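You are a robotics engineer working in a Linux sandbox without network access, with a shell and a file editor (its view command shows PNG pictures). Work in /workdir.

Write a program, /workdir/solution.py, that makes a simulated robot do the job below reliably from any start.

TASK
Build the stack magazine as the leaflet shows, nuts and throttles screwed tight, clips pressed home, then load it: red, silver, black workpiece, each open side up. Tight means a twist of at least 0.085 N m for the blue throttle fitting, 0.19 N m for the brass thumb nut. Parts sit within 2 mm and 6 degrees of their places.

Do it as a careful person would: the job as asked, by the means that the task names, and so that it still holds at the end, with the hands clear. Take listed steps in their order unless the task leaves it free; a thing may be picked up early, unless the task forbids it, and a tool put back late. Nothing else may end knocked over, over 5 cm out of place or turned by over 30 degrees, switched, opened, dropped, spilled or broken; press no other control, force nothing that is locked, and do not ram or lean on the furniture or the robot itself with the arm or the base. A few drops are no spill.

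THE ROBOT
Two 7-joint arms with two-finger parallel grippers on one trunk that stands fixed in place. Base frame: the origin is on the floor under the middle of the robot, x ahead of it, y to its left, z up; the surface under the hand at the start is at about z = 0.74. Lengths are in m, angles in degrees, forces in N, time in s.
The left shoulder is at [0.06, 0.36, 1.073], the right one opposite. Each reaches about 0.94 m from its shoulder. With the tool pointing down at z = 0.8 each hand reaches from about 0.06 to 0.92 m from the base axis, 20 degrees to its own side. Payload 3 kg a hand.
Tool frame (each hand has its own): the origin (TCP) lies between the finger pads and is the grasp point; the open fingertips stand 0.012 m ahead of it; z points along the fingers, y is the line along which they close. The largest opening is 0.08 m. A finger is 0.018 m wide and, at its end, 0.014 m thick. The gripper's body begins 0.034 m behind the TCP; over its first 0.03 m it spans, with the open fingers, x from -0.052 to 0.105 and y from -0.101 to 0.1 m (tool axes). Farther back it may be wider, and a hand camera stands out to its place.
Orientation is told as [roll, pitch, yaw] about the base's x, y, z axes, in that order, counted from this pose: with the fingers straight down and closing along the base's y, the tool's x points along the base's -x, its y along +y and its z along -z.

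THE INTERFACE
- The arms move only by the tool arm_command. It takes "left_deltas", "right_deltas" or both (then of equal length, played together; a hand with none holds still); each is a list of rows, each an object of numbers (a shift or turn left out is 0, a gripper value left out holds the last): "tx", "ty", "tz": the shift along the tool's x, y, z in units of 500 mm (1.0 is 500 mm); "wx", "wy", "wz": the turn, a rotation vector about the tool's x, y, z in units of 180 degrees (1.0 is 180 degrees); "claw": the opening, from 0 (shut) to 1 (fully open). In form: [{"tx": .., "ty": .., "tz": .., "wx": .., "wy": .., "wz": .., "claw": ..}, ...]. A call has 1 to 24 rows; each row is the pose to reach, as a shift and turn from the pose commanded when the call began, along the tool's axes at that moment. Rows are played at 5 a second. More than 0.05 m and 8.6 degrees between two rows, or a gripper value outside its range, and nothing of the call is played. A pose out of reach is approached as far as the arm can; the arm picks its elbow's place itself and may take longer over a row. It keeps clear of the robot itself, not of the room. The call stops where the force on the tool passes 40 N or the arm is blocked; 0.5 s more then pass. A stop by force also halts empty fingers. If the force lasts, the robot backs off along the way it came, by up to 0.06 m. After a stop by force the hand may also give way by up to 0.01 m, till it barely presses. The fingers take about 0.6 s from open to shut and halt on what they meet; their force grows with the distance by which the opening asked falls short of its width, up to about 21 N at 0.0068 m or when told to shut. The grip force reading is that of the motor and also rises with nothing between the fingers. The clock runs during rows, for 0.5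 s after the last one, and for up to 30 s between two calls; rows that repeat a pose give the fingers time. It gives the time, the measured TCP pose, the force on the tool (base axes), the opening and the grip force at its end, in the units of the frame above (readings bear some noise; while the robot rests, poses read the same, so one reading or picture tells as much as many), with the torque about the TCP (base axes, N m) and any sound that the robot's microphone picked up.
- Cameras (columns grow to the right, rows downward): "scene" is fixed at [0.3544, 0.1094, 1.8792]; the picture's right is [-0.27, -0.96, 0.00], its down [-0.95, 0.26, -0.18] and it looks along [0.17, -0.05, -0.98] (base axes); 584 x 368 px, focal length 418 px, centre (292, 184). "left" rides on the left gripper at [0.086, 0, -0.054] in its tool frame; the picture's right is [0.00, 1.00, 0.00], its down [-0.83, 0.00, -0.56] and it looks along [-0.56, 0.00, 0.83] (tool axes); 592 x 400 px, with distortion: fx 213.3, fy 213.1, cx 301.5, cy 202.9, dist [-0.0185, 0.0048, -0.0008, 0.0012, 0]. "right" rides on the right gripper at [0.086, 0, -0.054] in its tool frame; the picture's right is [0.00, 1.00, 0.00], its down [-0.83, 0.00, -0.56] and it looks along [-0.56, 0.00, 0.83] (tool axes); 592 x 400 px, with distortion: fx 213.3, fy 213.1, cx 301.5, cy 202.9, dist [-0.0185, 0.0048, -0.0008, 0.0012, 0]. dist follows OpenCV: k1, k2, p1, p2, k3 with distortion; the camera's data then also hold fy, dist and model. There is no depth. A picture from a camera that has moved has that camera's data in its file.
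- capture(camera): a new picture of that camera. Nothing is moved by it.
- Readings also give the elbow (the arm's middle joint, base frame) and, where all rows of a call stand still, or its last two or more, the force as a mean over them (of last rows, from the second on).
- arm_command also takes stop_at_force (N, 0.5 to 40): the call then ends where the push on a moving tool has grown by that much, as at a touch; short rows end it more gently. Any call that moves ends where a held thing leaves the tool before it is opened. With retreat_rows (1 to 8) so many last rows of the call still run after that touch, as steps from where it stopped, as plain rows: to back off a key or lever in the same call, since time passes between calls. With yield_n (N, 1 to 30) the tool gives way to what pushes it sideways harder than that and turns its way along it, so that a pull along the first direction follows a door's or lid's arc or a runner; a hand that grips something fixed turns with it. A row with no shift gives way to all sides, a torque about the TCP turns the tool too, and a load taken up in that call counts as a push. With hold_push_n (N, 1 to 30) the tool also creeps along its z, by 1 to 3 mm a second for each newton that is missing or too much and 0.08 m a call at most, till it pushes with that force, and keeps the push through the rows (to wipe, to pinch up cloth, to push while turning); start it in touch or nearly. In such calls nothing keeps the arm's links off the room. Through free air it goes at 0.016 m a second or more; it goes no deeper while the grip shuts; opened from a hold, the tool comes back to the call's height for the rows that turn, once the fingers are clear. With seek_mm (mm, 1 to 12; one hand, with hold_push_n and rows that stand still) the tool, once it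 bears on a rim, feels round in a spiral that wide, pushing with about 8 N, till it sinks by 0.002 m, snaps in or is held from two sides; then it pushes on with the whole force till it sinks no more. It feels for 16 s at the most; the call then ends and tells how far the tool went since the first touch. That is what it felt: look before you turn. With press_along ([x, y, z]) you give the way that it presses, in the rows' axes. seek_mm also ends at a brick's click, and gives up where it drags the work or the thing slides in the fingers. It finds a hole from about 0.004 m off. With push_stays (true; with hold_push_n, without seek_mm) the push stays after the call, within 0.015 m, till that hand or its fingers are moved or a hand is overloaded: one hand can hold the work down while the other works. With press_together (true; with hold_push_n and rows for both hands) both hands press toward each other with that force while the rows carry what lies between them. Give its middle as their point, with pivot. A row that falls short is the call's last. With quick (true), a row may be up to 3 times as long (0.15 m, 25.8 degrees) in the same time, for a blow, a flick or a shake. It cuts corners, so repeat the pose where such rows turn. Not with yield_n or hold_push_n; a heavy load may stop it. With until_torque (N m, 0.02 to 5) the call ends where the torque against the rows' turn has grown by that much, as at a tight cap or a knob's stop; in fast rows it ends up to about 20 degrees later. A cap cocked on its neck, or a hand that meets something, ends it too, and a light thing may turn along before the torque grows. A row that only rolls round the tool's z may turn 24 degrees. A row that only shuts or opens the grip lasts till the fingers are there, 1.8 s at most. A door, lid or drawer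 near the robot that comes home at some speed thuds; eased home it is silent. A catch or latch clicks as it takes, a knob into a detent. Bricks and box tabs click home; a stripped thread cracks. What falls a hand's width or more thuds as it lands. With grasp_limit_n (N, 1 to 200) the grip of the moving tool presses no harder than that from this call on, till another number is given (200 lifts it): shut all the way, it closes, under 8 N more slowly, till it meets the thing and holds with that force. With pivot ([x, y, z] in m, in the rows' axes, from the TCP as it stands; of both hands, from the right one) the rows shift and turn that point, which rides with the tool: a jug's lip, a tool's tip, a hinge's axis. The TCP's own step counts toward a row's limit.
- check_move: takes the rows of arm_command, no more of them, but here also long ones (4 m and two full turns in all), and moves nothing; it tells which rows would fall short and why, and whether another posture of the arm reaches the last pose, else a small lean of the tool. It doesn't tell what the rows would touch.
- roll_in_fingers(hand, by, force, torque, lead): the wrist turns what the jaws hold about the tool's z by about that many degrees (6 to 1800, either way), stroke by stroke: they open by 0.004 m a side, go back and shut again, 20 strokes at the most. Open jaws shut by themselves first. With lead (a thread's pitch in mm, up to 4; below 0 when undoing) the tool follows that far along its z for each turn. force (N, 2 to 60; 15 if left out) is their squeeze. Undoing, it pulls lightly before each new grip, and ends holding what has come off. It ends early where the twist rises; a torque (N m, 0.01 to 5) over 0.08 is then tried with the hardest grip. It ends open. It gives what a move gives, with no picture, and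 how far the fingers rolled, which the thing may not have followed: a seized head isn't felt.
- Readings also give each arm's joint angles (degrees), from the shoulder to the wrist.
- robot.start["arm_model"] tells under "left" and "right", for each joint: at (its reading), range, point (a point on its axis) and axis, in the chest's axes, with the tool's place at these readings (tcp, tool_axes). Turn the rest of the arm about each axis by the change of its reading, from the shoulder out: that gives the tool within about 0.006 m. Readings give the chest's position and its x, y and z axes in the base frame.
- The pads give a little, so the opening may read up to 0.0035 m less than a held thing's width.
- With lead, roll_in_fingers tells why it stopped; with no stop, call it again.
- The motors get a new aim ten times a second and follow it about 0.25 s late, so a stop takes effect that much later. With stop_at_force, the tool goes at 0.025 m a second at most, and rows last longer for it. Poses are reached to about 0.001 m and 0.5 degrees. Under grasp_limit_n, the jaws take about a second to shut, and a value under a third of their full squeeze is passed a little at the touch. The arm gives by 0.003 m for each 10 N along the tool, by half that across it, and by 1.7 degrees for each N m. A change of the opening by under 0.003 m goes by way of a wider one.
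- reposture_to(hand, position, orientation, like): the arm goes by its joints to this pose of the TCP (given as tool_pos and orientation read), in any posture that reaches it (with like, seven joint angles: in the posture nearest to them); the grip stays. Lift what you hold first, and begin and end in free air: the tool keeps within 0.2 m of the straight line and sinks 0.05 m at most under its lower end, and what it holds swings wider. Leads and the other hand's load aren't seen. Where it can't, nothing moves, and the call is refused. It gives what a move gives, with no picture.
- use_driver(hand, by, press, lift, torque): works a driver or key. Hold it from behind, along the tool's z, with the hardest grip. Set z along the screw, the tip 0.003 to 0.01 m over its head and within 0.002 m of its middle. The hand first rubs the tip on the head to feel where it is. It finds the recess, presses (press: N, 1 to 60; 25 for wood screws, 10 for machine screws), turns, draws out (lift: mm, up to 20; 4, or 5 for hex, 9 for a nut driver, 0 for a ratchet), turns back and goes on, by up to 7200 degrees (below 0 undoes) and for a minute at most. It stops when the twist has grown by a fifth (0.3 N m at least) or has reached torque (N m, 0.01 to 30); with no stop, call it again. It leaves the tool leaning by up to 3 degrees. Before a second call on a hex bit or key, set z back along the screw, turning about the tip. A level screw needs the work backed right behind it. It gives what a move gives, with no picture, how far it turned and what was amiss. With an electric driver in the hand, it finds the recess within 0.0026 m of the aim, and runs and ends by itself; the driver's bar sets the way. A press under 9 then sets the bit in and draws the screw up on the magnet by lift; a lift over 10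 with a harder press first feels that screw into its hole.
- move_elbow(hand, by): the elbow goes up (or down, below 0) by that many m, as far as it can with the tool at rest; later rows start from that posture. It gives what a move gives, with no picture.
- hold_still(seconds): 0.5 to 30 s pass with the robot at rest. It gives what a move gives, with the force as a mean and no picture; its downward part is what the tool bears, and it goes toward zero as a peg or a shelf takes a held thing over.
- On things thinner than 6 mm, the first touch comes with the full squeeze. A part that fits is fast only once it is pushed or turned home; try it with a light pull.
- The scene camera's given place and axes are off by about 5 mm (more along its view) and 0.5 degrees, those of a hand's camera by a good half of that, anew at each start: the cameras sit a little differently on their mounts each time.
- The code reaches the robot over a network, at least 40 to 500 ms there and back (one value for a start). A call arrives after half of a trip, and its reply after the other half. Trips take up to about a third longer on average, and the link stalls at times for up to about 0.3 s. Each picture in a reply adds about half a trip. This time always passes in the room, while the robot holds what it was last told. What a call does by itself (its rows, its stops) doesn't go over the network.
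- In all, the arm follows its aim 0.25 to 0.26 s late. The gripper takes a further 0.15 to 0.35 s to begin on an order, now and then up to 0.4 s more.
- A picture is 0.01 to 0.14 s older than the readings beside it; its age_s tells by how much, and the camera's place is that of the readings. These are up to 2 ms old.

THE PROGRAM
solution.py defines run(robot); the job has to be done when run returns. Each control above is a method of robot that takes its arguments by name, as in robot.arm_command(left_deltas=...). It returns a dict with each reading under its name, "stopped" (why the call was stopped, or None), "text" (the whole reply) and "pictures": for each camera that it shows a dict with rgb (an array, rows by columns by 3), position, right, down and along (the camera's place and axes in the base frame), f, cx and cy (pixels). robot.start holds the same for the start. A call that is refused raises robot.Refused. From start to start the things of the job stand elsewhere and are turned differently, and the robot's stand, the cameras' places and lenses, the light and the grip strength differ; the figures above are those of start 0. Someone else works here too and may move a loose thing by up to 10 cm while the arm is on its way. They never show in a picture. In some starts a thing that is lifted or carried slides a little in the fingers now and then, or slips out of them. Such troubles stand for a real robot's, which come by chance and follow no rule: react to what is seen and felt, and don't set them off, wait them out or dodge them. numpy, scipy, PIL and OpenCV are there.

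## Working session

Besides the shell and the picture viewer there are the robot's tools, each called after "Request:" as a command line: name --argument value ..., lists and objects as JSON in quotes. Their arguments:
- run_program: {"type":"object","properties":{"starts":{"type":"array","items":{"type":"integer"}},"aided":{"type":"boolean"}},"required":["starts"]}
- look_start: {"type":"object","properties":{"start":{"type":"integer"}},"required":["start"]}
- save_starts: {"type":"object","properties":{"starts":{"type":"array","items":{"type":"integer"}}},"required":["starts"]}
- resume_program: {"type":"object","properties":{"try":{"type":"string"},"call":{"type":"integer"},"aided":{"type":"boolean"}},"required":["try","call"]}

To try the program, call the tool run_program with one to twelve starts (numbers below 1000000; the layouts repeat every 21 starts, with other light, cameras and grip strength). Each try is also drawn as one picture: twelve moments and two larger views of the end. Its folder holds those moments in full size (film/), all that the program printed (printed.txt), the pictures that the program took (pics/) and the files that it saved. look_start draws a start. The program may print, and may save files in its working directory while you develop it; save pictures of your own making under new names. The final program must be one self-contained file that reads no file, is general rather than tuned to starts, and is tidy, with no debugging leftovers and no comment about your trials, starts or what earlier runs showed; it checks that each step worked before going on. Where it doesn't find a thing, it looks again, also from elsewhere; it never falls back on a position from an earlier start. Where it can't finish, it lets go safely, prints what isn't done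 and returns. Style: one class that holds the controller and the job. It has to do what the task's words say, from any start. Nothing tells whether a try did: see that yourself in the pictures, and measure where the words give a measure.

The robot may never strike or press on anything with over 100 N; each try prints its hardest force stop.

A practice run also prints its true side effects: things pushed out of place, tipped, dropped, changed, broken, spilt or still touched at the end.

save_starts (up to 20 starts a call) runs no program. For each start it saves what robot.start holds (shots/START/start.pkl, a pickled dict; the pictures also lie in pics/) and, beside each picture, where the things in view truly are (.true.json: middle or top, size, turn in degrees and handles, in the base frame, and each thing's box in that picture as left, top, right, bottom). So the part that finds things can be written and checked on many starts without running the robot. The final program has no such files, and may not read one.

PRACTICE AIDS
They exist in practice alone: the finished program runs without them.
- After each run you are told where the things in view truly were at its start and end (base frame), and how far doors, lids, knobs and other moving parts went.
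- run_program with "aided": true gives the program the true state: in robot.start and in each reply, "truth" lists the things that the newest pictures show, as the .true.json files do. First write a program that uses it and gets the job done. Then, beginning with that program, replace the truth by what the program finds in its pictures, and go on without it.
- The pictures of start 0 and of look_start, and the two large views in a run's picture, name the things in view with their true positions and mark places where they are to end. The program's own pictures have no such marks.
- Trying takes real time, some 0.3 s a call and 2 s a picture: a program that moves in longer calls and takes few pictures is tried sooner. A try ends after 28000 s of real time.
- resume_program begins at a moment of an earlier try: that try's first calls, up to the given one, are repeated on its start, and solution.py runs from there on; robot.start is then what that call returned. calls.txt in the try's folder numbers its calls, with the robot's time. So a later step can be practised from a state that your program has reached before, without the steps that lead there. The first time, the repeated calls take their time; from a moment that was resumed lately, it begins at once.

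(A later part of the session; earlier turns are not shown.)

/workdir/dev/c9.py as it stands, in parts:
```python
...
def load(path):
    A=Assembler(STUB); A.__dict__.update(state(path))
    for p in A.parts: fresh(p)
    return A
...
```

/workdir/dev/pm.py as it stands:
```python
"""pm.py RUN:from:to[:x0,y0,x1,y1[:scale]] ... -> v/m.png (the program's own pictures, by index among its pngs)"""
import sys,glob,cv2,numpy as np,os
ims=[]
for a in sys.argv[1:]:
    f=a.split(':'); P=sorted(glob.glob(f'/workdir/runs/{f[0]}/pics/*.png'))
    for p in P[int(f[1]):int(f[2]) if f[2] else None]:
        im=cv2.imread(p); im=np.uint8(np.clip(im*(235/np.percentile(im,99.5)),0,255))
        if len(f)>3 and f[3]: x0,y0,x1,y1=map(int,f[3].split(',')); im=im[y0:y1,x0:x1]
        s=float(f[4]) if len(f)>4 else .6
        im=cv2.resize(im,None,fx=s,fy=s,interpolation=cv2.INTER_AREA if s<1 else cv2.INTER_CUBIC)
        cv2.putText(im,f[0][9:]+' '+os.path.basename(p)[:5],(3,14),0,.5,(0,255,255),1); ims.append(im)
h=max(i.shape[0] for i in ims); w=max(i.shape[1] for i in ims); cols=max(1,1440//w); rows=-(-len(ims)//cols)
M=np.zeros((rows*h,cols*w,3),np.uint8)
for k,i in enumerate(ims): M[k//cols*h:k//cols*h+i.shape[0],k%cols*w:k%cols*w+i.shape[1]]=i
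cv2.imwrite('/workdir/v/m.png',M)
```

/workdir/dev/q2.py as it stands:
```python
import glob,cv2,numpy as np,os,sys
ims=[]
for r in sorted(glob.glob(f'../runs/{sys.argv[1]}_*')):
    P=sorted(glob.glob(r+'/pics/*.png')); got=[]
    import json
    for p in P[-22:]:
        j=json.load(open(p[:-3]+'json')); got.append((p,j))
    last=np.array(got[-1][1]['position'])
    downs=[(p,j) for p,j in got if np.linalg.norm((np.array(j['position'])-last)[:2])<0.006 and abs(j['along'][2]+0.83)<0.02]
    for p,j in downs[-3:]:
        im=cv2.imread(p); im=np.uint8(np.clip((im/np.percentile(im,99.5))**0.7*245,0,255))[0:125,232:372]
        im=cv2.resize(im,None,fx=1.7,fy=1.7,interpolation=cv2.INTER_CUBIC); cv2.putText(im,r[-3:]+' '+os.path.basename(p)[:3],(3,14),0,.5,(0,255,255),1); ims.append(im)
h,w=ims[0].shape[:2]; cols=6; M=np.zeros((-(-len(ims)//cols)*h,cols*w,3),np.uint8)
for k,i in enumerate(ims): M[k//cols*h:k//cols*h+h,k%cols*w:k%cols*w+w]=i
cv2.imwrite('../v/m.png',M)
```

View /workdir/runs/044_start179/film.png

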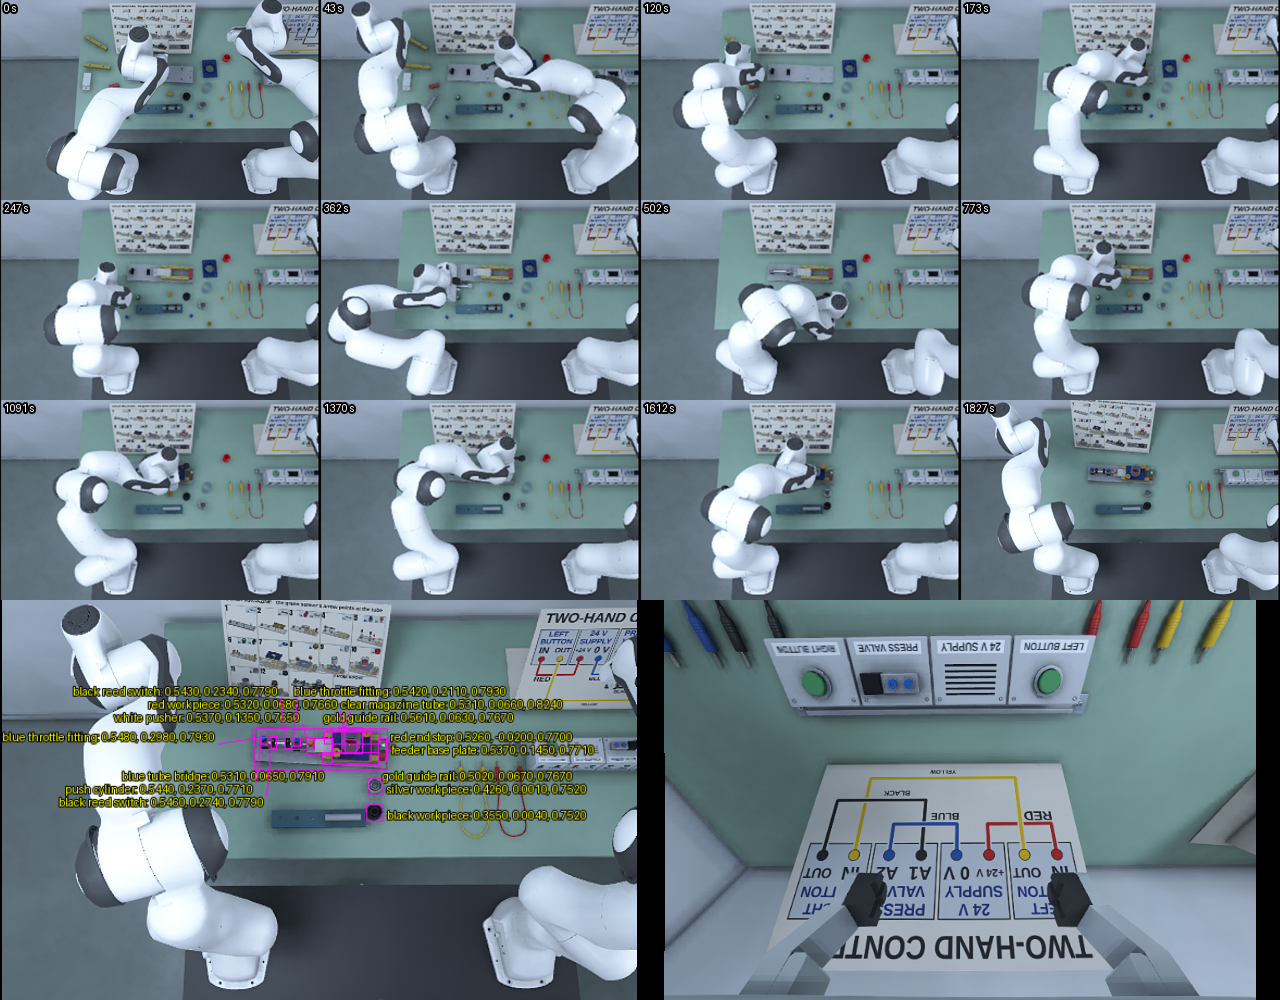

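```bash
cd /workdir/dev; export OMP_NUM_THREADS=1; python - <<'E'
import glob,os,json,numpy as np
P=sorted(glob.glob('/workdir/runs/044_start179/pics/*.png'))
for i,p in enumerate(P):
    n=int(os.path.basename(p)[:3])
    if n>=587:
        j=json.load(open(p[:-3]+'json')); print(i,os.path.basename(p)[:5],np.round(j['position'],3),end=' | ')
E
python pm.py 044_start179:102:118::0.6
```

```text
101 587_r [ 0.526 -0.02   0.928] | 102 594_r [0.532 0.064 0.895] | 103 596_r [ 0.359 -0.163  0.879] | 104 606_l [0.389 0.134 0.964] | 105 608_l [0.486 0.043 0.962] | 106 610_l [ 0.386 -0.046  0.965] | 107 613_r [ 0.378 -0.079  0.897] | 108 616_l [0.307 0.091 0.964] | 109 618_l [0.41  0.001 0.962] | 110 620_l [ 0.31  -0.09   0.965] | 111 622_l [0.518 0.156 0.99 ] | 112 624_l [0.633 0.086 0.937] | 113 628_l [0.411 0.175 0.963] | 114 630_l [0.512 0.086 0.963] | 115 632_l [ 0.413 -0.004  0.964] | 116 635_r [ 0.405 -0.078  0.914] | 117 637_r [0.31  0.088 0.963] | 118 639_r [ 0.411 -0.003  0.965] | 119 641_r [ 0.308 -0.09   0.963] | 120 644_l [0.293 0.422 1.097] | 121 645_r [ 0.293 -0.422  1.099] | 122 647_l [0.294 0.168 1.102] | 123 648_r [ 0.294 -0.168  1.097] | 124 650_l [0.491 0.17  1.098] | 125 651_r [ 0.497 -0.17   1.101] | 126 653_l [0.675 0.17  1.1  ] | 127 654_r [ 0.672 -0.171  1.097] | 128 656_l [0.673 0.411 1.098] | 129 657_r [ 0.672 -0.41   1.1  ] | 130 659_l [0.493 0.419 1.095] | 131 660_r [ 0.493 -0.418  1.1  ] | 132 663_r [ 0.369 -0.344  0.964] | 133 665_r [ 0.467 -0.434  0.964] | 134 667_r [ 0.368 -0.522  0.964] | 135 669_r [ 0.372 -0.337  0.964] | 136 671_r [ 0.47  -0.427  0.963] | 137 674_r [ 0.371 -0.517  0.964] | 138 677_l [0.292 0.42  1.102] | 139 678_r [ 0.294 -0.419  1.102] | 140 680_l [0.294 0.168 1.097] | 141 681_r [ 0.292 -0.17   1.096] | 142 683_l [0.495 0.169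 1.099] | 143 684_r [ 0.493 -0.169  1.097] | 144 686_l [0.674 0.17  1.097] | 145 687_r [ 0.675 -0.171  1.1  ] | 146 689_l [0.673 0.412 1.098] | 147 690_r [ 0.672 -0.409  1.1  ] | 148 692_l [0.492 0.42  1.098] | 149 693_r [ 0.493 -0.419  1.096] | 150 699_l [0.565 0.483 0.964] | 151 701_l [0.664 0.391 0.963] | 152 703_l [0.564 0.302 0.964] | 153 705_l [0.487 0.229 0.907] | 154 707_l [0.396 0.281 0.847] | 155 709_l [0.406 0.362 0.965] | 156 711_l [0.504 0.274 0.964] | 157 713_l [0.404 0.185 0.964] | 158 715_l [0.587 0.488 0.963] | 159 717_l [0.684 0.398 0.963] | 160 719_l [0.586 0.308 0.964] | 161 724_r [0.484 0.21  0.901] | 162 728_l [0.447 0.3   0.963] | 163 730_l [0.545 0.209 0.964] | 164 732_l [0.448 0.12  0.963] | 
```

View /workdir/v/m.png

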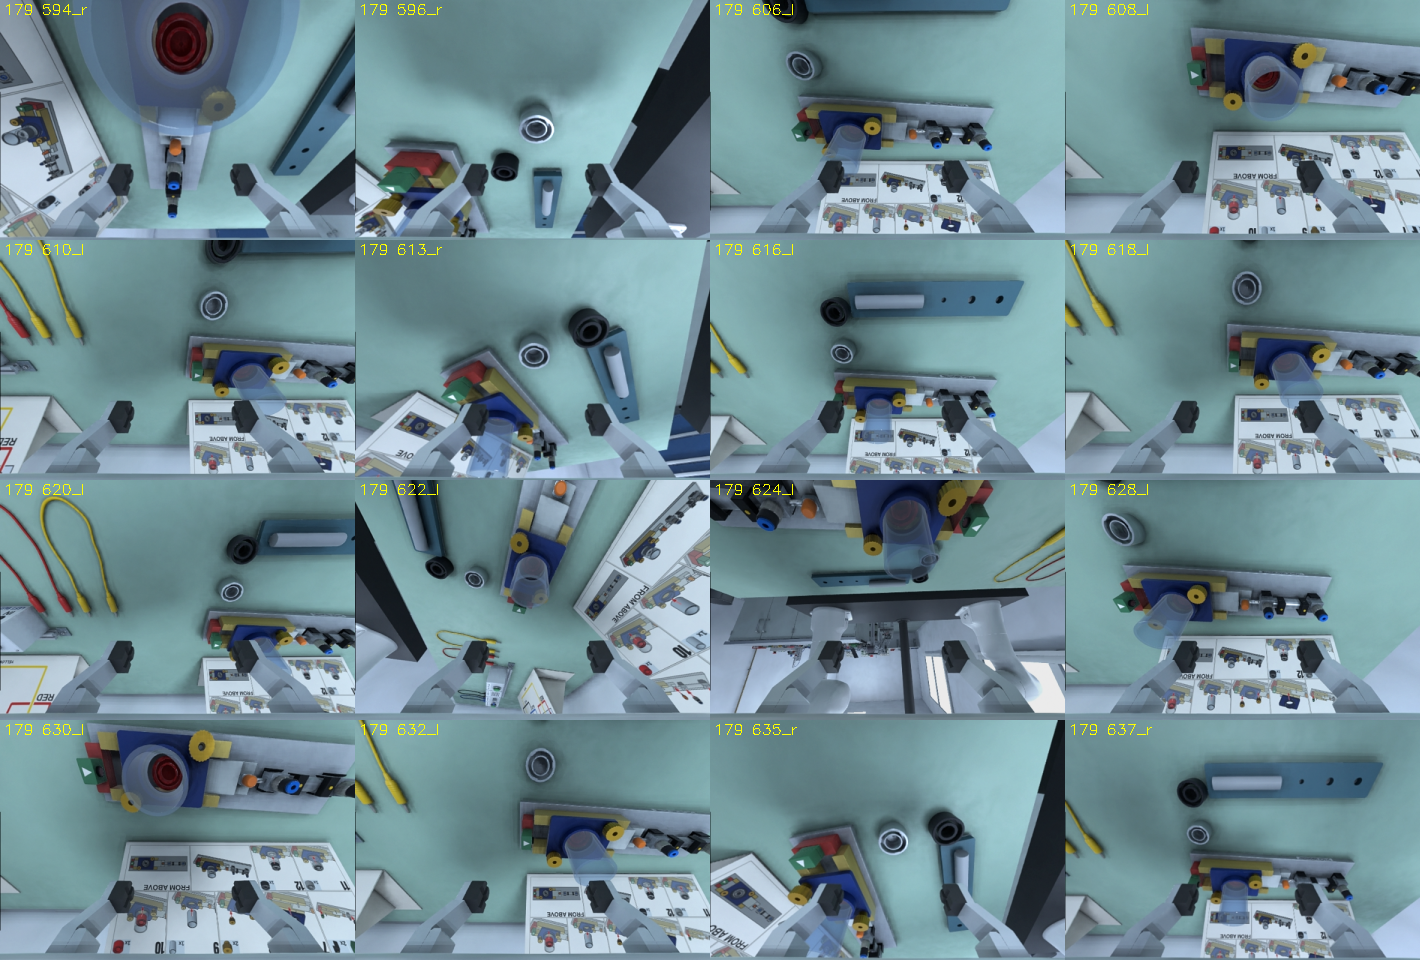

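```bash
cd /workdir; cmp solution.py dev/old/clean_ctx13a.py && echo same; wc -l solution.py dev/src/*.py; cd dev; python q2.py 044; ls /workdir; ls /workdir/tries | tail -15
```

```text
same
  1919 solution.py
   252 dev/src/a_geom.py
   303 dev/src/b_see.py
   496 dev/src/c_plan.py
   868 dev/src/d_job.py
   132 dev/src/z_dev.py
  3970 total
dev
pics
runs
shots
solution.py
start0
vls: cannot access '/workdir/tries': No such file or directory
```

View /workdir/v/m.png

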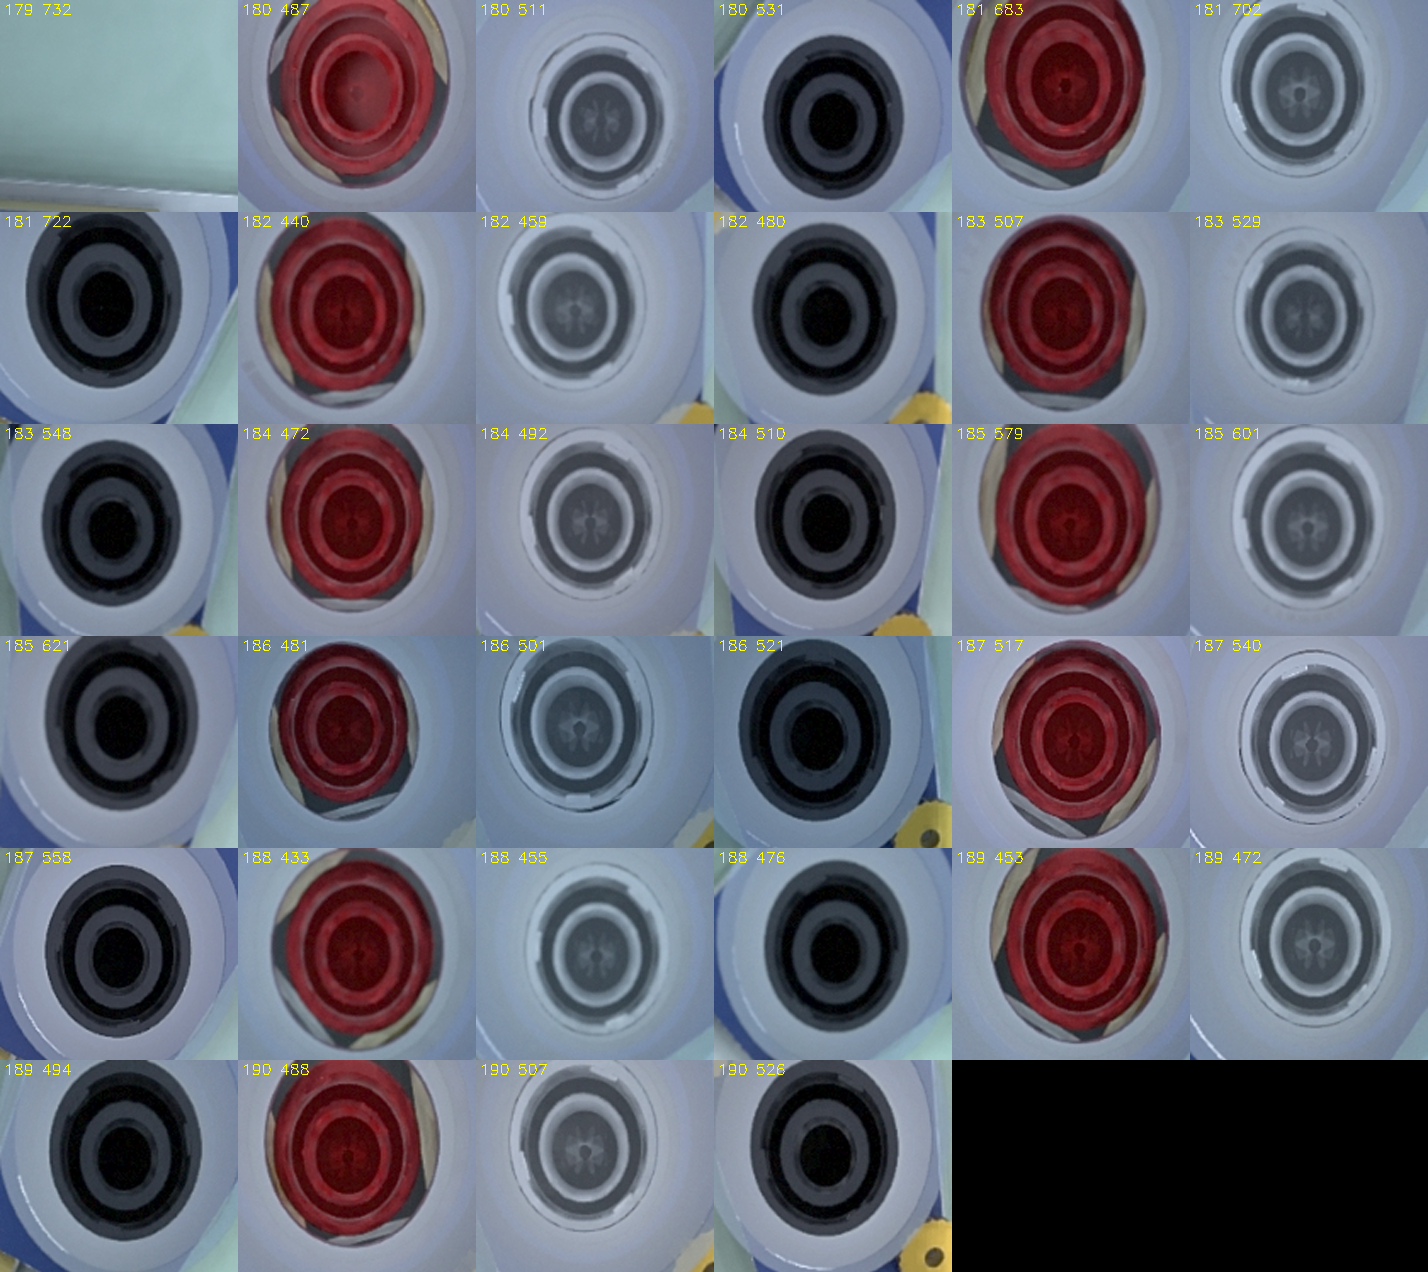

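```bash
cd /workdir; cat dev/src/a_geom.py dev/src/b_see.py
```

```text
"""Builds the stack magazine of the leaflet and loads it, guided by the two hand cameras and by touch."""
import re
from contextlib import suppress
from functools import cache
from itertools import product
from types import SimpleNamespace as Record

import cv2
import numpy as np
from numpy.linalg import inv, norm
from scipy.optimize import linprog
from scipy.spatial.transform import Rotation

MM = 1e-3
AXES = np.eye(3)
UP = AXES[2]
HANDS = ("left", "right")
TABLE = 0.74
DOWN = np.diag([-1.0, 1.0, -1.0, 1.0])


# ---------------------------------------------------------------- poses (4 x 4, in m and degrees)

def pose(point=(0, 0, 0), rotation=AXES):
    result = np.eye(4)
    result[:3, :3], result[:3, 3] = rotation, point
    return result


def shift(x=0.0, y=0.0, z=0.0):
    return pose((x, y, z))


def turn(axis, degrees):
    return pose(rotation=Rotation.from_euler(axis, degrees, degrees=True).as_matrix())


def twist(step):
    return pose(step[:3], Rotation.from_rotvec(step[3:]).as_matrix())


def untwist(frame):
    return np.r_[frame[:3, 3], Rotation.from_matrix(frame[:3, :3]).as_rotvec()]


def apply(frame, points):
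    return points @ frame[:3, :3].T + frame[:3, 3]


def heading(frame):
    return np.degrees(np.arctan2(frame[1, 0] - frame[0, 1], frame[0, 0] + frame[1, 1]))


def angle(frame):
    return np.degrees(norm(untwist(frame)[3:]))


def distance(first, second):
    """How far apart two frames lie, seen from above."""
    return norm((first - second)[:2, 3])


def wrap(degrees, period=360):
    return (degrees + period / 2) % period - period / 2


MOUNT = pose((0.086, 0, -0.0537), Rotation.from_matrix([[0, -0.827, -0.562], [1, 0, 0], [0, -0.562, 0.827]]).as_matrix())


# ---------------------------------------------------------------- shapes (given in mm)

def solid(form, low, high, colour, axis=2, sharp=1.0):
    low, high = np.array(low) * MM, np.array(high) * MM
    return Record(form=form, low=np.minimum(low, high), high=np.maximum(low, high), colour=colour, axis=axis,
                  sharp=sharp)


def box(x0, x1, y0, y1, z0, z1, colour=None, sharp=1.0):
    return solid("box", (x0, y0, z0), (x1, y1, z1), colour, sharp=sharp)


def rod(x, y, radius, z0, z1, colour, sharp=1.0):
    return solid("rod", (x - radius, y - radius, z0), (x + radius, y + radius, z1), colour, sharp=sharp)


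def bar(x0, x1, z, radius, colour, sharp=1.0):
    return solid("rod", (x0, -radius, z - radius), (x1, radius, z + radius), colour, 0, sharp)


def ring(x, y, z, radius, colour=None, sharp=1.0):
    """The rim of a hole or of a spot on a level face."""
    return solid("ring", (x - radius, y - radius, z), (x + radius, y + radius, z), colour, sharp=sharp)


def moved(shape, frame):
    """The shape shifted by a frame that is turned by whole half turns at most."""
    corners = [apply(frame, np.array([s.low, s.high])) for s in shape]
    return [Record(**{**vars(s), "low": ends.min(0), "high": ends.max(0)}) for s, ends in zip(shape, corners)]


def outline(shape, eye, step):
    """Points on the edges that face the eye, with their tangents and their worth for a fit."""
    found = []

    def line(a, b, worth):
        length = norm(b - a)
        count, inset = int(length / step + 1.37), min(0.0012 / length, 0.3)
        along = inset + (np.arange(count) + 0.5) / count * (1 - 2 * inset)
        found.append((a + along[:, None] * (b - a), np.tile((b - a) / length, (count, 1)), np.full(count, worth)))

    for s in shape:
        middle, half = (s.low + s.high) / 2, (s.high - s.low) / 2
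        if s.form == "box":
            for k, a, b in product(range(3), (-1, 1), (-1, 1)):
                i, j = (k + 1) % 3, (k + 2) % 3
                edge = middle + AXES[i] * half * a + AXES[j] * half * b
                sight = (eye - edge) / norm(eye - edge)
                facing = sight[i] * a, sight[j] * b
                if max(facing) > 0.06:
                    line(edge - AXES[k] * half, edge + AXES[k] * half, s.sharp * (0.4 if min(facing) > 0 else 1))
            continue
        k, i, j = s.axis, (s.axis + 1) % 3, (s.axis + 2) % 3
        phase = np.linspace(0, 2 * np.pi, max(int(2 * np.pi * half[i] / step), 12), endpoint=False)
        spokes = np.outer(np.cos(phase), AXES[i]) + np.outer(np.sin(phase), AXES[j])
        for end in (1,) if s.form == "ring" else (-1, 1):
            rim = middle + AXES[k] * half * end + half[i] * spokes
            cap, side = (eye - rim)[:, k] * end > 0, np.sum((eye - rim) * spokes, 1) > 0
            worth = cap if s.form == "ring" else np.where(cap & side, 0.4, cap | side)
            found.append((rim, np.cross(AXES[k], spokes), worth * s.sharp))
        across = (eye - middle) * (1 - AXES[k])
        if s.form == "rod" and norm(across) > 1.3 * half[i]:
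            near, across = half[i] / norm(across), across / norm(across)
            for side in (-1, 1):
                edge = middle + half[i] * (near * across + side * np.sqrt(1 - near ** 2) * np.cross(AXES[k], across))
                line(edge - AXES[k] * half, edge + AXES[k] * half, s.sharp)
    points, tangents, worth = (np.concatenate(column) for column in zip(*found))
    return points[worth > 0], tangents[worth > 0], worth[worth > 0]


def trace(shape, origin, rays):
    """How many lengths of each ray lie before the shape (inf if it misses), and which solid it meets."""
    rays = np.where(np.abs(rays) < 1e-12, 1e-12, rays)
    depth, which = np.full(len(rays), np.inf), np.full(len(rays), -1)
    for index, s in enumerate(shape):
        if s.form == "ring" and not s.colour:
            continue
        skin = np.array([1e-4, 1e-4, -1e-4 if s.form == "ring" else 1e-4])
        a, b = (s.low + skin - origin) / rays, (s.high - skin - origin) / rays
        enter, leave = np.minimum(a, b).max(1), np.maximum(a, b).min(1)
        if s.form != "box":
            plane = [(s.axis + 1) % 3, (s.axis + 2) % 3]
            offset, slope = (origin - (s.low + s.high) / 2)[..., plane], rays[:, plane]
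            radius = (s.high - s.low)[plane[0]] / 2 - 1e-4
            square, mixed = np.sum(slope * slope, 1), np.sum(slope * offset, 1)
            spread = mixed ** 2 - square * (np.sum(offset * offset, -1) - radius ** 2)
            root = np.sqrt(np.maximum(spread, 0))
            enter = np.maximum(enter, (-mixed - root) / square)
            leave = np.where(spread > 0, np.minimum(leave, (-mixed + root) / square), -1)
        hit = (leave > enter) & (leave > 0) & (enter <= depth)
        depth[hit], which[hit] = enter[hit], index
    return depth, which


def hidden(shape, eye, points):
    rays = points - eye
    return trace(shape, eye, rays)[0] < 1 - 0.0006 / norm(rays, axis=1)


def gripper(gap):
    """The fingers at this opening and the body behind them, in the tool frame."""
    shape = [box(-36, 33, -101, 101, -90, -35.5)]
    for side in (-1, 1):
        for inner, outer, half, z0, z1 in ((-2.5, 15.5, 10.5, -12, 13), (2, 22, 11.5, -25, -12), (4, 28, 12.5, -40, -25)):
            shape.append(box(-half, half, side * (gap * 500 + inner), side * (gap * 500 + outer), z0, z1))
    return shape


def plate_shape():
    shape = [box(-180, 180, -48, 48, 3.5, 13.2, "grey"), box(-168.3, -165.8, -8.7, 8.7, 13.2, 26.5, "black")]
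    for u in (-154, -66):
        shape.append(box(u - 8.7, u + 8.7, -11.8, 11.8, 13.2, 20.2, "black"))
        shape += [box(u - 8.7, u + 8.7, side * 11.8, side * 14.7, 13.2, 30, "black") for side in (-1, 1)]
    for side in (-1, 1):
        shape += [rod(80 + side * 38, side * 29.5, 2.7, 13.2, 60.5, "grey", 0.5),
                  rod(80 - side * 38, side * 29.5, 2.7, 13.2, 22, "grey", 0.5),
                  rod(165, side * 18, 2.1, 13.2, 20.7, "grey", 0.5)]
    return shape


SHAPES = {
    "plate": plate_shape(),
    "holder": [box(-190, 60, -24, 24, 0, 13.8, "teal"), bar(-47, 47, 25, 9, "grey")],
    "rail": [box(-74.5, 74.5, -8, 8, 0, 27, "gold"), ring(-38, 0, 27, 3.4), ring(38, 0, 27, 3.4)],
    "stop": [box(-8.8, 8.8, -27.6, 27.6, 0, 24, "red"), rod(0, -7, 1.8, 24, 30.5, "grey"), rod(0, 7, 1.8, 24, 30.5, "grey")],
    "pusher": [box(-25.7, 48, -20.3, 20.3, 0, 21.5, "grey"), box(-48, -25.7, -20.3, 20.3, 0, 13.2, "grey"),
               ring(-38, 0, 13.2, 3.4, "black")],
    "cylinder": [box(-55, -33, -11, 11, 0, 22, "grey"), box(33, 55, -11, 11, 0, 22, "grey"), bar(-33, 33, 11, 9, "grey"),
                 bar(55, 74, 11, 2.8, "grey", 0.5), box(74, 90, -7, 7, 8, 14.4, "grey"), ring(82, 0, 14.4, 3.5),
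                 ring(-44, 0, 22, 4.9), ring(44, 0, 22, 4.9)],
    "throttle": [rod(0, 0, 4.5, 0, 6, "grey", 0.5), rod(0, 0, 8, 6, 20, "grey", 0.5), rod(0, 0, 7.5, 20, 32.2, "black"),
                 rod(0, 0, 6.4, 32.2, 35, "blue"), ring(0, 0, 35, 2.2)],
    "pin": [rod(0, 0, 6.9, 17.5, 31.5, "orange"), rod(0, 0, 2.6, 0, 17.5, "grey", 0.5)],
    "sensor": [box(-7.7, 7.7, -12.6, 12.6, 0, 24.3, "green"), bar(-10.7, -7.7, 14.5, 5.7, "black", 0.5),
               bar(-11, -10.5, 14.5, 4.6, "any", 0),
               *(box(x, x + 2.7, -half, half, 24, 24.5, "grey", 0) for x, half in ((-3.7, 1.5), (-1, 2.8), (1.7, 4.1)))],
    "reed": [box(-5.6, 5.6, -11.6, 11.6, 13.3, 22.4, "black"), box(-5.6, 5.6, 9, 11.9, 0, 13.3, "black", 0.5),
             box(-5.6, 5.6, -11.9, -9, 0, 13.3, "black", 0.5), ring(0, 0, 22.9, 1.9, "brass")],
    "bridge": [box(-51, 51, -39, 39, 0, 7.7, "navy"), rod(0, 0, 29, 7.7, 20, "navy"), ring(0, 0, 20, 25.5, "any"),
               ring(38, 29.5, 7.7, 3.6), ring(-38, -29.5, 7.7, 3.6)],
    "nut": [rod(0, 0, 12.1, 9, 21, "brass"), rod(0, 0, 7.6, 0, 9, "brass"), ring(0, 0, 21, 3.2)],
    "tube": [rod(0, 0, 25, 0, 70, "clear"), ring(0, 0, 70, 21.9)],
    **{f"{name} workpiece": [rod(0, 0, 19.55, 0, 25, colour), ring(0, 0, 25, 16.9), ring(0, 0, 25, 12)]
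       for name, colour in (("red", "red"), ("silver", "grey"), ("black", "black"))},
}
# Patches (middle, half length, half width) on top and bottom faces that hold a white arrow or a dark hole.
MARKS = {"sensor": [(0, 0, 24.3, 3, 8, True), (0, -7, 0, 3.3, 3.3, False), (0, 7, 0, 3.3, 3.3, False)],
         "cylinder": [(-44, 0, 22, 7.5, 7.5, False), (44, 0, 22, 7.5, 7.5, False)]}


# ---------------------------------------------------------------- pictures

def project(view, points):
    """Pixels of points given in the camera's frame."""
    depth = np.maximum(points[..., 2], 1e-4)
    x, y = np.clip(points[..., 0] / depth, -3, 3), np.clip(points[..., 1] / depth, -3, 3)
    k1, k2, p1, p2, k3 = view.dist
    r2 = x * x + y * y
    gain = 1 + r2 * (k1 + r2 * (k2 + r2 * k3))
    return np.stack([view.fx * (x * gain + 2 * p1 * x * y + p2 * (r2 + 2 * x * x)) + view.cx,
                     view.fy * (y * gain + p1 * (r2 + 2 * y * y) + 2 * p2 * x * y) + view.cy], -1)


def sample(image, pixels, smooth=cv2.INTER_LINEAR):
    pixels = pixels.astype(np.float32)
    return cv2.remap(image, pixels[..., 0], pixels[..., 1], smooth, borderMode=cv2.BORDER_REPLICATE)


def find_edges(view, pixels, normals, reach):
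    """The offset along each normal of the best colour edge near it, and that edge's contrast."""
    steps = np.arange(-reach - 1.5, reach + 1.51, 0.5)
    lines = pixels[:, None] + steps[None, :, None] * normals[:, None]
    along = (normals[:, ::-1] * [1, -1])[:, None]
    profile = sum(sample(view.image, lines + k * along, cv2.INTER_CUBIC) for k in (-1, 0, 1)) / 3
    slope, steps = (profile[:, 3:] - profile[:, :-3]) / 1.5, (steps[4:-1] + steps[1:-4]) / 2
    light = slope.mean(2)
    contrast = np.sqrt(light ** 2 + 3 * ((slope - light[..., None]) ** 2).sum(2))
    contrast /= profile.mean((1, 2))[:, None] + 0.5 * view.level
    before, here, after = contrast[:, :-2], contrast[:, 1:-1], contrast[:, 2:]
    offsets = steps + 0.25 * (before - after) / np.minimum(before - 2 * here + after, -1e-9)
    merit = np.where((here >= before) & (here > after), here * np.exp(-0.5 * (steps / (0.6 * reach)) ** 2), 0)
    best = np.arange(len(merit)), merit.argmax(1)
    return np.where(merit[best] > 0, offsets[best], 0), np.where(merit[best] > 0, here[best], 0)


# Log ratios red/green and blue/green and log brightness, all against the table: centre and spread.
PALETTE = [
    ("table", (0.0, 0.0, -0.2), (0.03, 0.03, 0.4)), ("grey", (0.12, 0.11, 0.0), (0.04, 0.04, 0.5)),
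    ("black", (0.07, 0.15, -1.8), (0.1, 0.1, 0.4)), ("clear", (-0.01, 0.16, -0.15), (0.035, 0.04, 0.2)),
    ("teal", (-0.18, 0.19, -0.55), (0.05, 0.04, 0.35)), ("gold", (0.25, -0.43, -0.2), (0.07, 0.1, 0.5)),
    ("brass", (0.36, -0.9, -0.4), (0.09, 0.2, 0.6)), ("orange", (0.72, -0.55, -0.3), (0.12, 0.15, 0.5)),
    ("red", (0.9, 0.04, -0.5), (0.2, 0.08, 0.5)), ("red", (1.8, 0.12, -1.0), (0.45, 0.12, 0.7)),
    ("green", (-0.32, -0.17, -0.55), (0.08, 0.06, 0.4)), ("navy", (-0.16, 0.7, -1.1), (0.12, 0.17, 0.45)),
    ("blue", (-0.8, 0.7, -0.55), (0.25, 0.14, 0.4)),
]
COLOURS = list(dict.fromkeys(name for name, _, _ in PALETTE)) + ["any"]
UNSEEN = COLOURS.index("any")


def camera(view):
    return view.tool @ view.mount


def sight_lines(view, pixels):
    """Rays through the pixels, in the camera's frame."""
    lens = np.array([[view.fx, 0, view.cx], [0, view.fy, view.cy], [0, 0, 1]])
    flat = cv2.undistortPoints(pixels.reshape(-1, 1, 2).astype(float), lens, np.array(view.dist, float))[:, 0]
    return np.c_[flat, np.ones(len(flat))]


def grid(xs, ys):
    return np.stack(np.meshgrid(xs, ys), -1)


def at_height(points, height):
    return np.concatenate([points, np.full(points.shape[:-1] + (1,), height)], -1)


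def tones(view):
    light = np.log(view.image + 4)
    return np.dstack([light[..., 0] - light[..., 1], light[..., 2] - light[..., 1], light.mean(2)])


def table_tone(views):
    """How the green table looks to the camera that took these views."""
    spots, seen = at_height(grid(np.arange(0.4, 0.85, 0.006), np.arange(-0.45, 0.35, 0.006)), TABLE), []
    for view in views:
        pixels = project(view, apply(inv(camera(view)), spots))
        seen.append(sample(tones(view), pixels)[np.all((pixels > 0) & (pixels < [590, 260]), -1)])
    seen = np.concatenate(seen)
    greyness = seen[:, 0] + seen[:, 1]
    tone = np.median(seen[greyness < np.median(greyness)], 0)
    for _ in range(3):
        tone = seen[norm(seen[:, :2] - tone[:2], axis=1) < 0.04].mean(0)
    return tone


def label_colours(view, table):
    """Gives the view a picture of indices into COLOURS; the robot's own fingers count as unseen."""
    tone = (tones(view) - table).astype(np.float32)
    coarse = tone[::4, ::4]
    bare = (norm(coarse[..., :2], axis=-1) < 0.05).astype(np.float32)
    light = cv2.GaussianBlur(coarse[..., 2] * bare, (0, 0), 10) / (cv2.GaussianBlur(bare, (0, 0), 10) + 0.003)
    tone[..., 2] -= cv2.resize(light, tone.shape[1::-1])
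    misfit = [np.log1p((((tone - np.float32(centre)) / np.float32(spread)) ** 2).sum(2) / 8) * 5.5 + np.log(spread).sum()
              for _, centre, spread in PALETTE]
    view.labels = np.uint8([COLOURS.index(name) for name, _, _ in PALETTE])[np.argmin(misfit, 0)]
    rows, columns = view.labels.shape
    rays = sight_lines(view, grid(np.arange(1.5, columns, 4), np.arange(1.5, rows, 4))) @ view.mount[:3, :3].T
    own = np.isfinite(trace(gripper(view.gap), view.mount[:3, 3], rays)[0]).reshape(coarse.shape[:2])
    view.labels[cv2.resize(np.uint8(own), (columns, rows), interpolation=cv2.INTER_NEAREST) > 0] = UNSEEN
    view.labels[[0, -1]] = view.labels[:, [0, 1, -1]] = UNSEEN


def labels_at(view, points):
    local = apply(inv(camera(view)), points)
    return np.where(local[..., 2] > 0.02, sample(view.labels, project(view, local), cv2.INTER_NEAREST), UNSEEN)


def nearest_views(views, frame):
    """The four views that show this place best."""
    spot = frame[None, None, :3, 3] + 0.01 * UP
    showing = [view for view in views if labels_at(view, spot)[0, 0] != UNSEEN]
    return sorted(showing, key=lambda view: norm((inv(camera(view)) @ frame)[:3, 3] * [1.5, 1.5, 1]))[:4]


def colour_map(views, points):
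    """For each point the share of the views that show each colour there; near and steep views count most."""
    votes = np.zeros(points.shape[:2] + (len(COLOURS),), np.float32)
    rows, columns = np.indices(points.shape[:2])
    for view in views:
        offset = camera(view)[:3, 3] - points
        votes[rows, columns, labels_at(view, points)] += offset[..., 2] ** 2 / np.sum(offset ** 2, -1) ** 2.5
    votes[..., UNSEEN] = 0.3
    return votes / votes.sum(2, keepdims=True)


def bounds(shape, frame=np.eye(4)):
    corners = apply(frame, np.array([c for s in shape for c in product(*zip(s.low, s.high))]))
    return corners.min(0), corners.max(0)


def top_view(shape, frame, spots):
    """The colours (-1 beside the shape) and heights that one sees from straight above at these spots."""
    back = inv(frame)
    origins = apply(back, at_height(spots.reshape(-1, 2), 2.0))
    depth, which = trace(shape, origins, np.tile(-back[:3, 2], (len(origins), 1)))
    colours = np.array([COLOURS.index(s.colour or "any") for s in shape] + [-1])
    return colours[which].reshape(spots.shape[:2]), 2.0 - depth.reshape(spots.shape[:2])


def around(frame, reach):
    """The square area of the table round a frame."""
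    return frame[:2, 3, None] + (-reach, reach)


def match_shape(shape, rest, views, area, period, count, cell, possible):
    """The best few places of a shape that stands as in `rest`, as (score, pose), among the possible spots of the area."""
    radius = norm(np.abs(bounds(shape, rest)).max(0)[:2])
    ticks = np.arange(-int(radius / cell) - 6, int(radius / cell) + 7) * cell
    colours, heights = top_view(shape, rest, grid(ticks, ticks))
    spots = grid(*(np.arange(low - radius, high + radius, cell) for low, high in area))
    shares = colour_map(views, at_height(spots, TABLE + np.median(heights[colours >= 0])))
    apart = cv2.distanceTransform(np.uint8(colours < 0), cv2.DIST_L2, 3) * cell
    border = (apart > 0.003) & (apart < 0.009)
    present = [c for c in np.unique(colours) if 0 <= c < UNSEEN]
    weights = np.sqrt([np.sum(colours == c) for c in present])
    kernels = {c: w / weights.sum() * ((colours == c) / np.sum(colours == c) - 0.6 * border / border.sum())
               for c, w in zip(present, weights)}
    kernels[COLOURS.index("table")] = 0.25 * (border / border.sum() - (colours >= 0) / np.sum(colours >= 0))
    best, yaws = np.full(spots.shape[:2], -1.0), np.zeros(spots.shape[:2])
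    for yaw in np.linspace(0, period, max(1, int(np.radians(period) * radius / 0.008)), endpoint=False):
        spin = cv2.getRotationMatrix2D((len(ticks) // 2,) * 2, -yaw, 1)
        score = sum(cv2.filter2D(shares[..., c], -1, cv2.warpAffine(np.float32(kernel), spin, kernel.shape),
                                 borderType=cv2.BORDER_CONSTANT) for c, kernel in kernels.items())
        yaws[score > best] = yaw
        best = np.maximum(best, score)
    inside = np.all((spots >= np.min(area, 1)) & (spots <= np.max(area, 1)), -1)
    best[~(inside & possible(spots))], found = -1, []
    while len(found) < count and best.max() > -1:
        peak = np.unravel_index(best.argmax(), best.shape)
        found.append((best[peak], shift(*spots[peak], TABLE) @ turn("z", yaws[peak]) @ rest))
        best[top_view(shape, found[-1][1], spots)[0] >= 0] = -1
        best[norm(spots - spots[peak], axis=2) < 0.016] = -1
    return found


# ---------------------------------------------------------------- fitting shapes to pictures

def covered(view, points, others):
    """Which of these points (base frame) the hand or other parts hide in the view."""
    eye = camera(view)[:3, 3]
    result = hidden(gripper(view.gap), view.mount[:3, 3], apply(inv(view.tool), points))
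    for other in others:
        back = inv(other.frame)
        result |= hidden(other.shape, apply(back, eye), apply(back, points))
    return result


def edge_errors(view, part, reach, others, pivot):
    """How far the picture's edges lie from the part's, and how that changes as it moves in the pivot's frame."""
    seen = inv(camera(view)) @ part.frame
    eye = inv(seen)[:3, 3]
    if norm(eye) > 0.5:
        return None
    points, tangents, worth = outline(part.shape, eye, max(0.0015, 0.016 * norm(eye)))
    local = apply(seen, points)
    pixels = project(view, local)
    keep = (local[:, 2] > 0.03) & np.all((pixels > 8) & (pixels < np.array(view.image.shape[1::-1]) - 8), 1)
    keep &= ~hidden(part.shape, eye, points) & ~covered(view, apply(part.frame, points), others)
    if np.sum(keep) < 5:
        return None
    points, tangents, worth, local, pixels = points[keep], tangents[keep], worth[keep], local[keep], pixels[keep]
    normals = (project(view, local + 1e-4 * tangents @ seen[:3, :3].T) - pixels)[:, ::-1] * [1, -1]
    normals /= norm(normals, axis=1)[:, None] + 1e-12
    slope = np.stack([np.sum((project(view, local + 1e-5 * a) - pixels) * normals, 1) / 1e-5 for a in AXES], 1)
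    offsets, contrast = find_edges(view, pixels, normals, reach)
    weights = worth * np.minimum(contrast / (0.03 if part.name == "tube" else 0.07), 1) ** 2 / (1 + (offsets / (0.25 * reach)) ** 2)
    own, levers = slope @ (inv(camera(view)) @ pivot)[:3, :3], apply(inv(pivot) @ part.frame, points)
    return Record(offsets=offsets, weights=weights, worth=worth.sum(), by_part=np.c_[own, np.cross(levers, own)],
                  by_mount=-np.c_[slope, np.cross(local, slope)])


def stiffness(slack):
    """The pull back to a first guess that is good to so many mm (x, y, z) and degrees (about x, y, z)."""
    return 2.0 / (np.maximum(slack, 1e-3) * np.repeat([MM, np.radians(1)], 3)) ** 2


def fit(part, views, slack, reaches, others=(), pivot=None):
    """Moves the part's frame onto the edges in the views and returns the share of its outline that was found."""
    pivot = shift(*part.frame[:3, 3]) if pivot is None else pivot
    guess, prior, change = inv(pivot) @ part.frame, stiffness(slack), np.zeros(6)
    found, wanted = 0.0, 0.0
    for reach in reaches:
        matrix, vector, found, wanted = np.diag(prior), -prior * change, 0.0, 0.0
        for errors in filter(None, (edge_errors(view, part, reach, others, pivot) for view in views)):
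            matrix += errors.by_part.T @ (errors.by_part * errors.weights[:, None])
            vector += errors.by_part.T @ (errors.offsets * errors.weights)
            found, wanted = found + errors.weights.sum(), wanted + errors.worth
        change += np.linalg.solve(matrix, vector)
        part.frame = pivot @ twist(change) @ guess
    return found / (wanted + 1)


def calibrate(mounts, parts, views, reaches):
    """Fits both cameras' mounts, together with the places of parts that stand on the table."""
    prior = np.r_[np.tile(stiffness([5, 5, 5, 2, 2, 2]), 2), np.tile(stiffness([5, 5, 0, 0, 0, 8]), len(parts))]
    for reach in reaches:
        matrix, vector = np.diag(prior), np.zeros(len(prior))
        for (index, part), view in product(enumerate(parts), views):
            errors = edge_errors(view, part, reach, (), part.frame)
            if errors:
                own = np.r_[np.arange(6) + 6 * HANDS.index(view.hand), np.arange(6) + 12 + 6 * index]
                change = np.c_[errors.by_mount, errors.by_part]
                matrix[np.ix_(own, own)] += change.T @ (change * errors.weights[:, None])
                vector[own] += change.T @ (errors.offsets * errors.weights)
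        steps = np.linalg.solve(matrix, vector).reshape(-1, 6)
        for hand, step in zip(HANDS, steps):
            mounts[hand][:] = mounts[hand] @ twist(step)
        for part, step in zip(parts, steps[2:]):
            part.frame = part.frame @ twist(step)


def agreement(part, views, others=()):
    """The share of the part that has its own colours in the views (small patches count more), None if out of sight."""
    colours = np.array([COLOURS.index(s.colour or "any") for s in part.shape] + [UNSEEN])
    expected, shown = [], []
    for view in views:
        corners = apply(inv(camera(view)) @ part.frame, np.array(list(product(*zip(*bounds(part.shape))))))
        pixels, size = project(view, corners), np.array(view.labels.shape[::-1])
        low, high = np.clip(pixels.min(0), 0, size - 1).astype(int), np.clip(pixels.max(0), 0, size - 1).astype(int)
        if corners[:, 2].max() < 0.03 or np.any(high <= low):
            continue
        step = int(np.sqrt(np.prod(high - low) / 4000)) + 1
        pixels = grid(np.arange(low[0], high[0], step), np.arange(low[1], high[1], step)).reshape(-1, 2)
        eye = inv(part.frame) @ camera(view)
        rays = sight_lines(view, pixels) @ eye[:3, :3].T
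        depth, which = trace(part.shape, eye[:3, 3], rays)
        labels = view.labels[pixels[:, 1], pixels[:, 0]]
        keep = (colours[which] != UNSEEN) & (labels != UNSEEN)
        keep[keep] = ~covered(view, apply(part.frame, eye[:3, 3] + depth[keep, None] * rays[keep]), others)
        expected += list(colours[which[keep]])
        shown += list(labels[keep])
    if len(expected) < 25:
        return None
    counts = np.bincount(expected)
    weights = 1 / np.sqrt(counts[expected])
    return np.average(np.equal(expected, shown), weights=weights)


def rate(part, guess, views, slack, others, pivot=None):
    """The part fitted to the views from a first guess, with how well they bear out its edges and its colours."""
    trial = Record(name=part.name, shape=part.shape, frame=guess)
    others = [other for other in others if distance(other.frame, guess) < 0.35]
    trial.support = fit(trial, views, slack, (7, 5, 3, 2.5, 2.5), others, pivot)
    trial.colour = agreement(trial, views, others) or 0.0
    trial.merit = trial.support + trial.colour
    return trial


def vanished(part, view, others):
    """Whether the part's place is close and wholly in the picture, and shows nothing of its colours."""
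    corners = apply(inv(camera(view)) @ part.frame, np.array(list(product(*zip(*bounds(part.shape))))))
    pixels = project(view, corners)
    if norm(corners.mean(0)) > 0.3 or np.any(pixels < 0) or np.any(pixels > view.labels.shape[::-1]):
        return False
    share = agreement(part, [view], others)
    return share is not None and share < 0.1


def open_end_found(part, view):
    """The part's frame; that of a workpiece is turned over if the view shows a plain end for its open one, or the reverse."""
    if not part.name.endswith("workpiece"):
        return part.frame
    flip, spots = shift(z=0.025) @ turn("x", 180), grid(*[np.linspace(-0.0155, 0.0155, 32)] * 2)
    facing = max((part.frame, part.frame @ flip), key=lambda frame: (inv(frame) @ camera(view))[2, 3])
    seen, inside = inv(camera(view)) @ facing, norm(spots, axis=2) < 0.0155
    eye = inv(seen)[:3, 3] - 0.025 * UP
    if eye[2] < 0.25 * norm(eye):
        return part.frame
    tone = np.log(sample(view.image, project(view, apply(seen, at_height(spots, 0.025)))).mean(2) + 4)[inside]
    shading = at_height(spots[inside], 1)
    relief = np.abs(tone - shading @ np.linalg.lstsq(shading, tone, rcond=None)[0]).mean()
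    return facing if relief > 0.09 else facing @ flip


def arrow_skew(sensor, view):
    """Above zero if the white arrow on the sensor's top tapers toward the sensor's +x, below zero if toward its -x."""
    ticks = np.linspace(-0.0065, 0.0065, 40)
    face = apply(inv(camera(view)) @ sensor.frame, at_height(grid(ticks, ticks), 0.0243))
    red = sample(view.image, project(view, face))[..., 0]
    widths = np.sum(red > (np.median(red) + red.max()) / 2, 0) + 1e-9
    return np.average((ticks - np.average(ticks, weights=widths)) ** 3, weights=widths) / MM ** 3


def markings(part, view):
    """How well the part's marks bear out its frame: each one on a face in view counts 1 if it shows, -1 if not."""
    seen, ticks, score = inv(camera(view)) @ part.frame, np.linspace(-1, 1, 15), 0.0
    eye = inv(seen)[:3, 3]
    for x, y, z, length, width, white in MARKS.get(part.name, ()):
        if (eye[2] - z * MM) * (1 if z else -1) > 0.25 * norm(eye):
            patch = at_height(grid(x + length * ticks, y + width * ticks), z) * MM
            tone = np.log(sample(view.image, project(view, apply(seen, patch)))[..., int(not white)] + 4)
            contrast = tone.max() - np.percentile(tone, 40) if white else np.percentile(tone, 70) - tone.min()
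            score += np.clip(contrast / 0.15 - 2, -1, 1)
    return score
```

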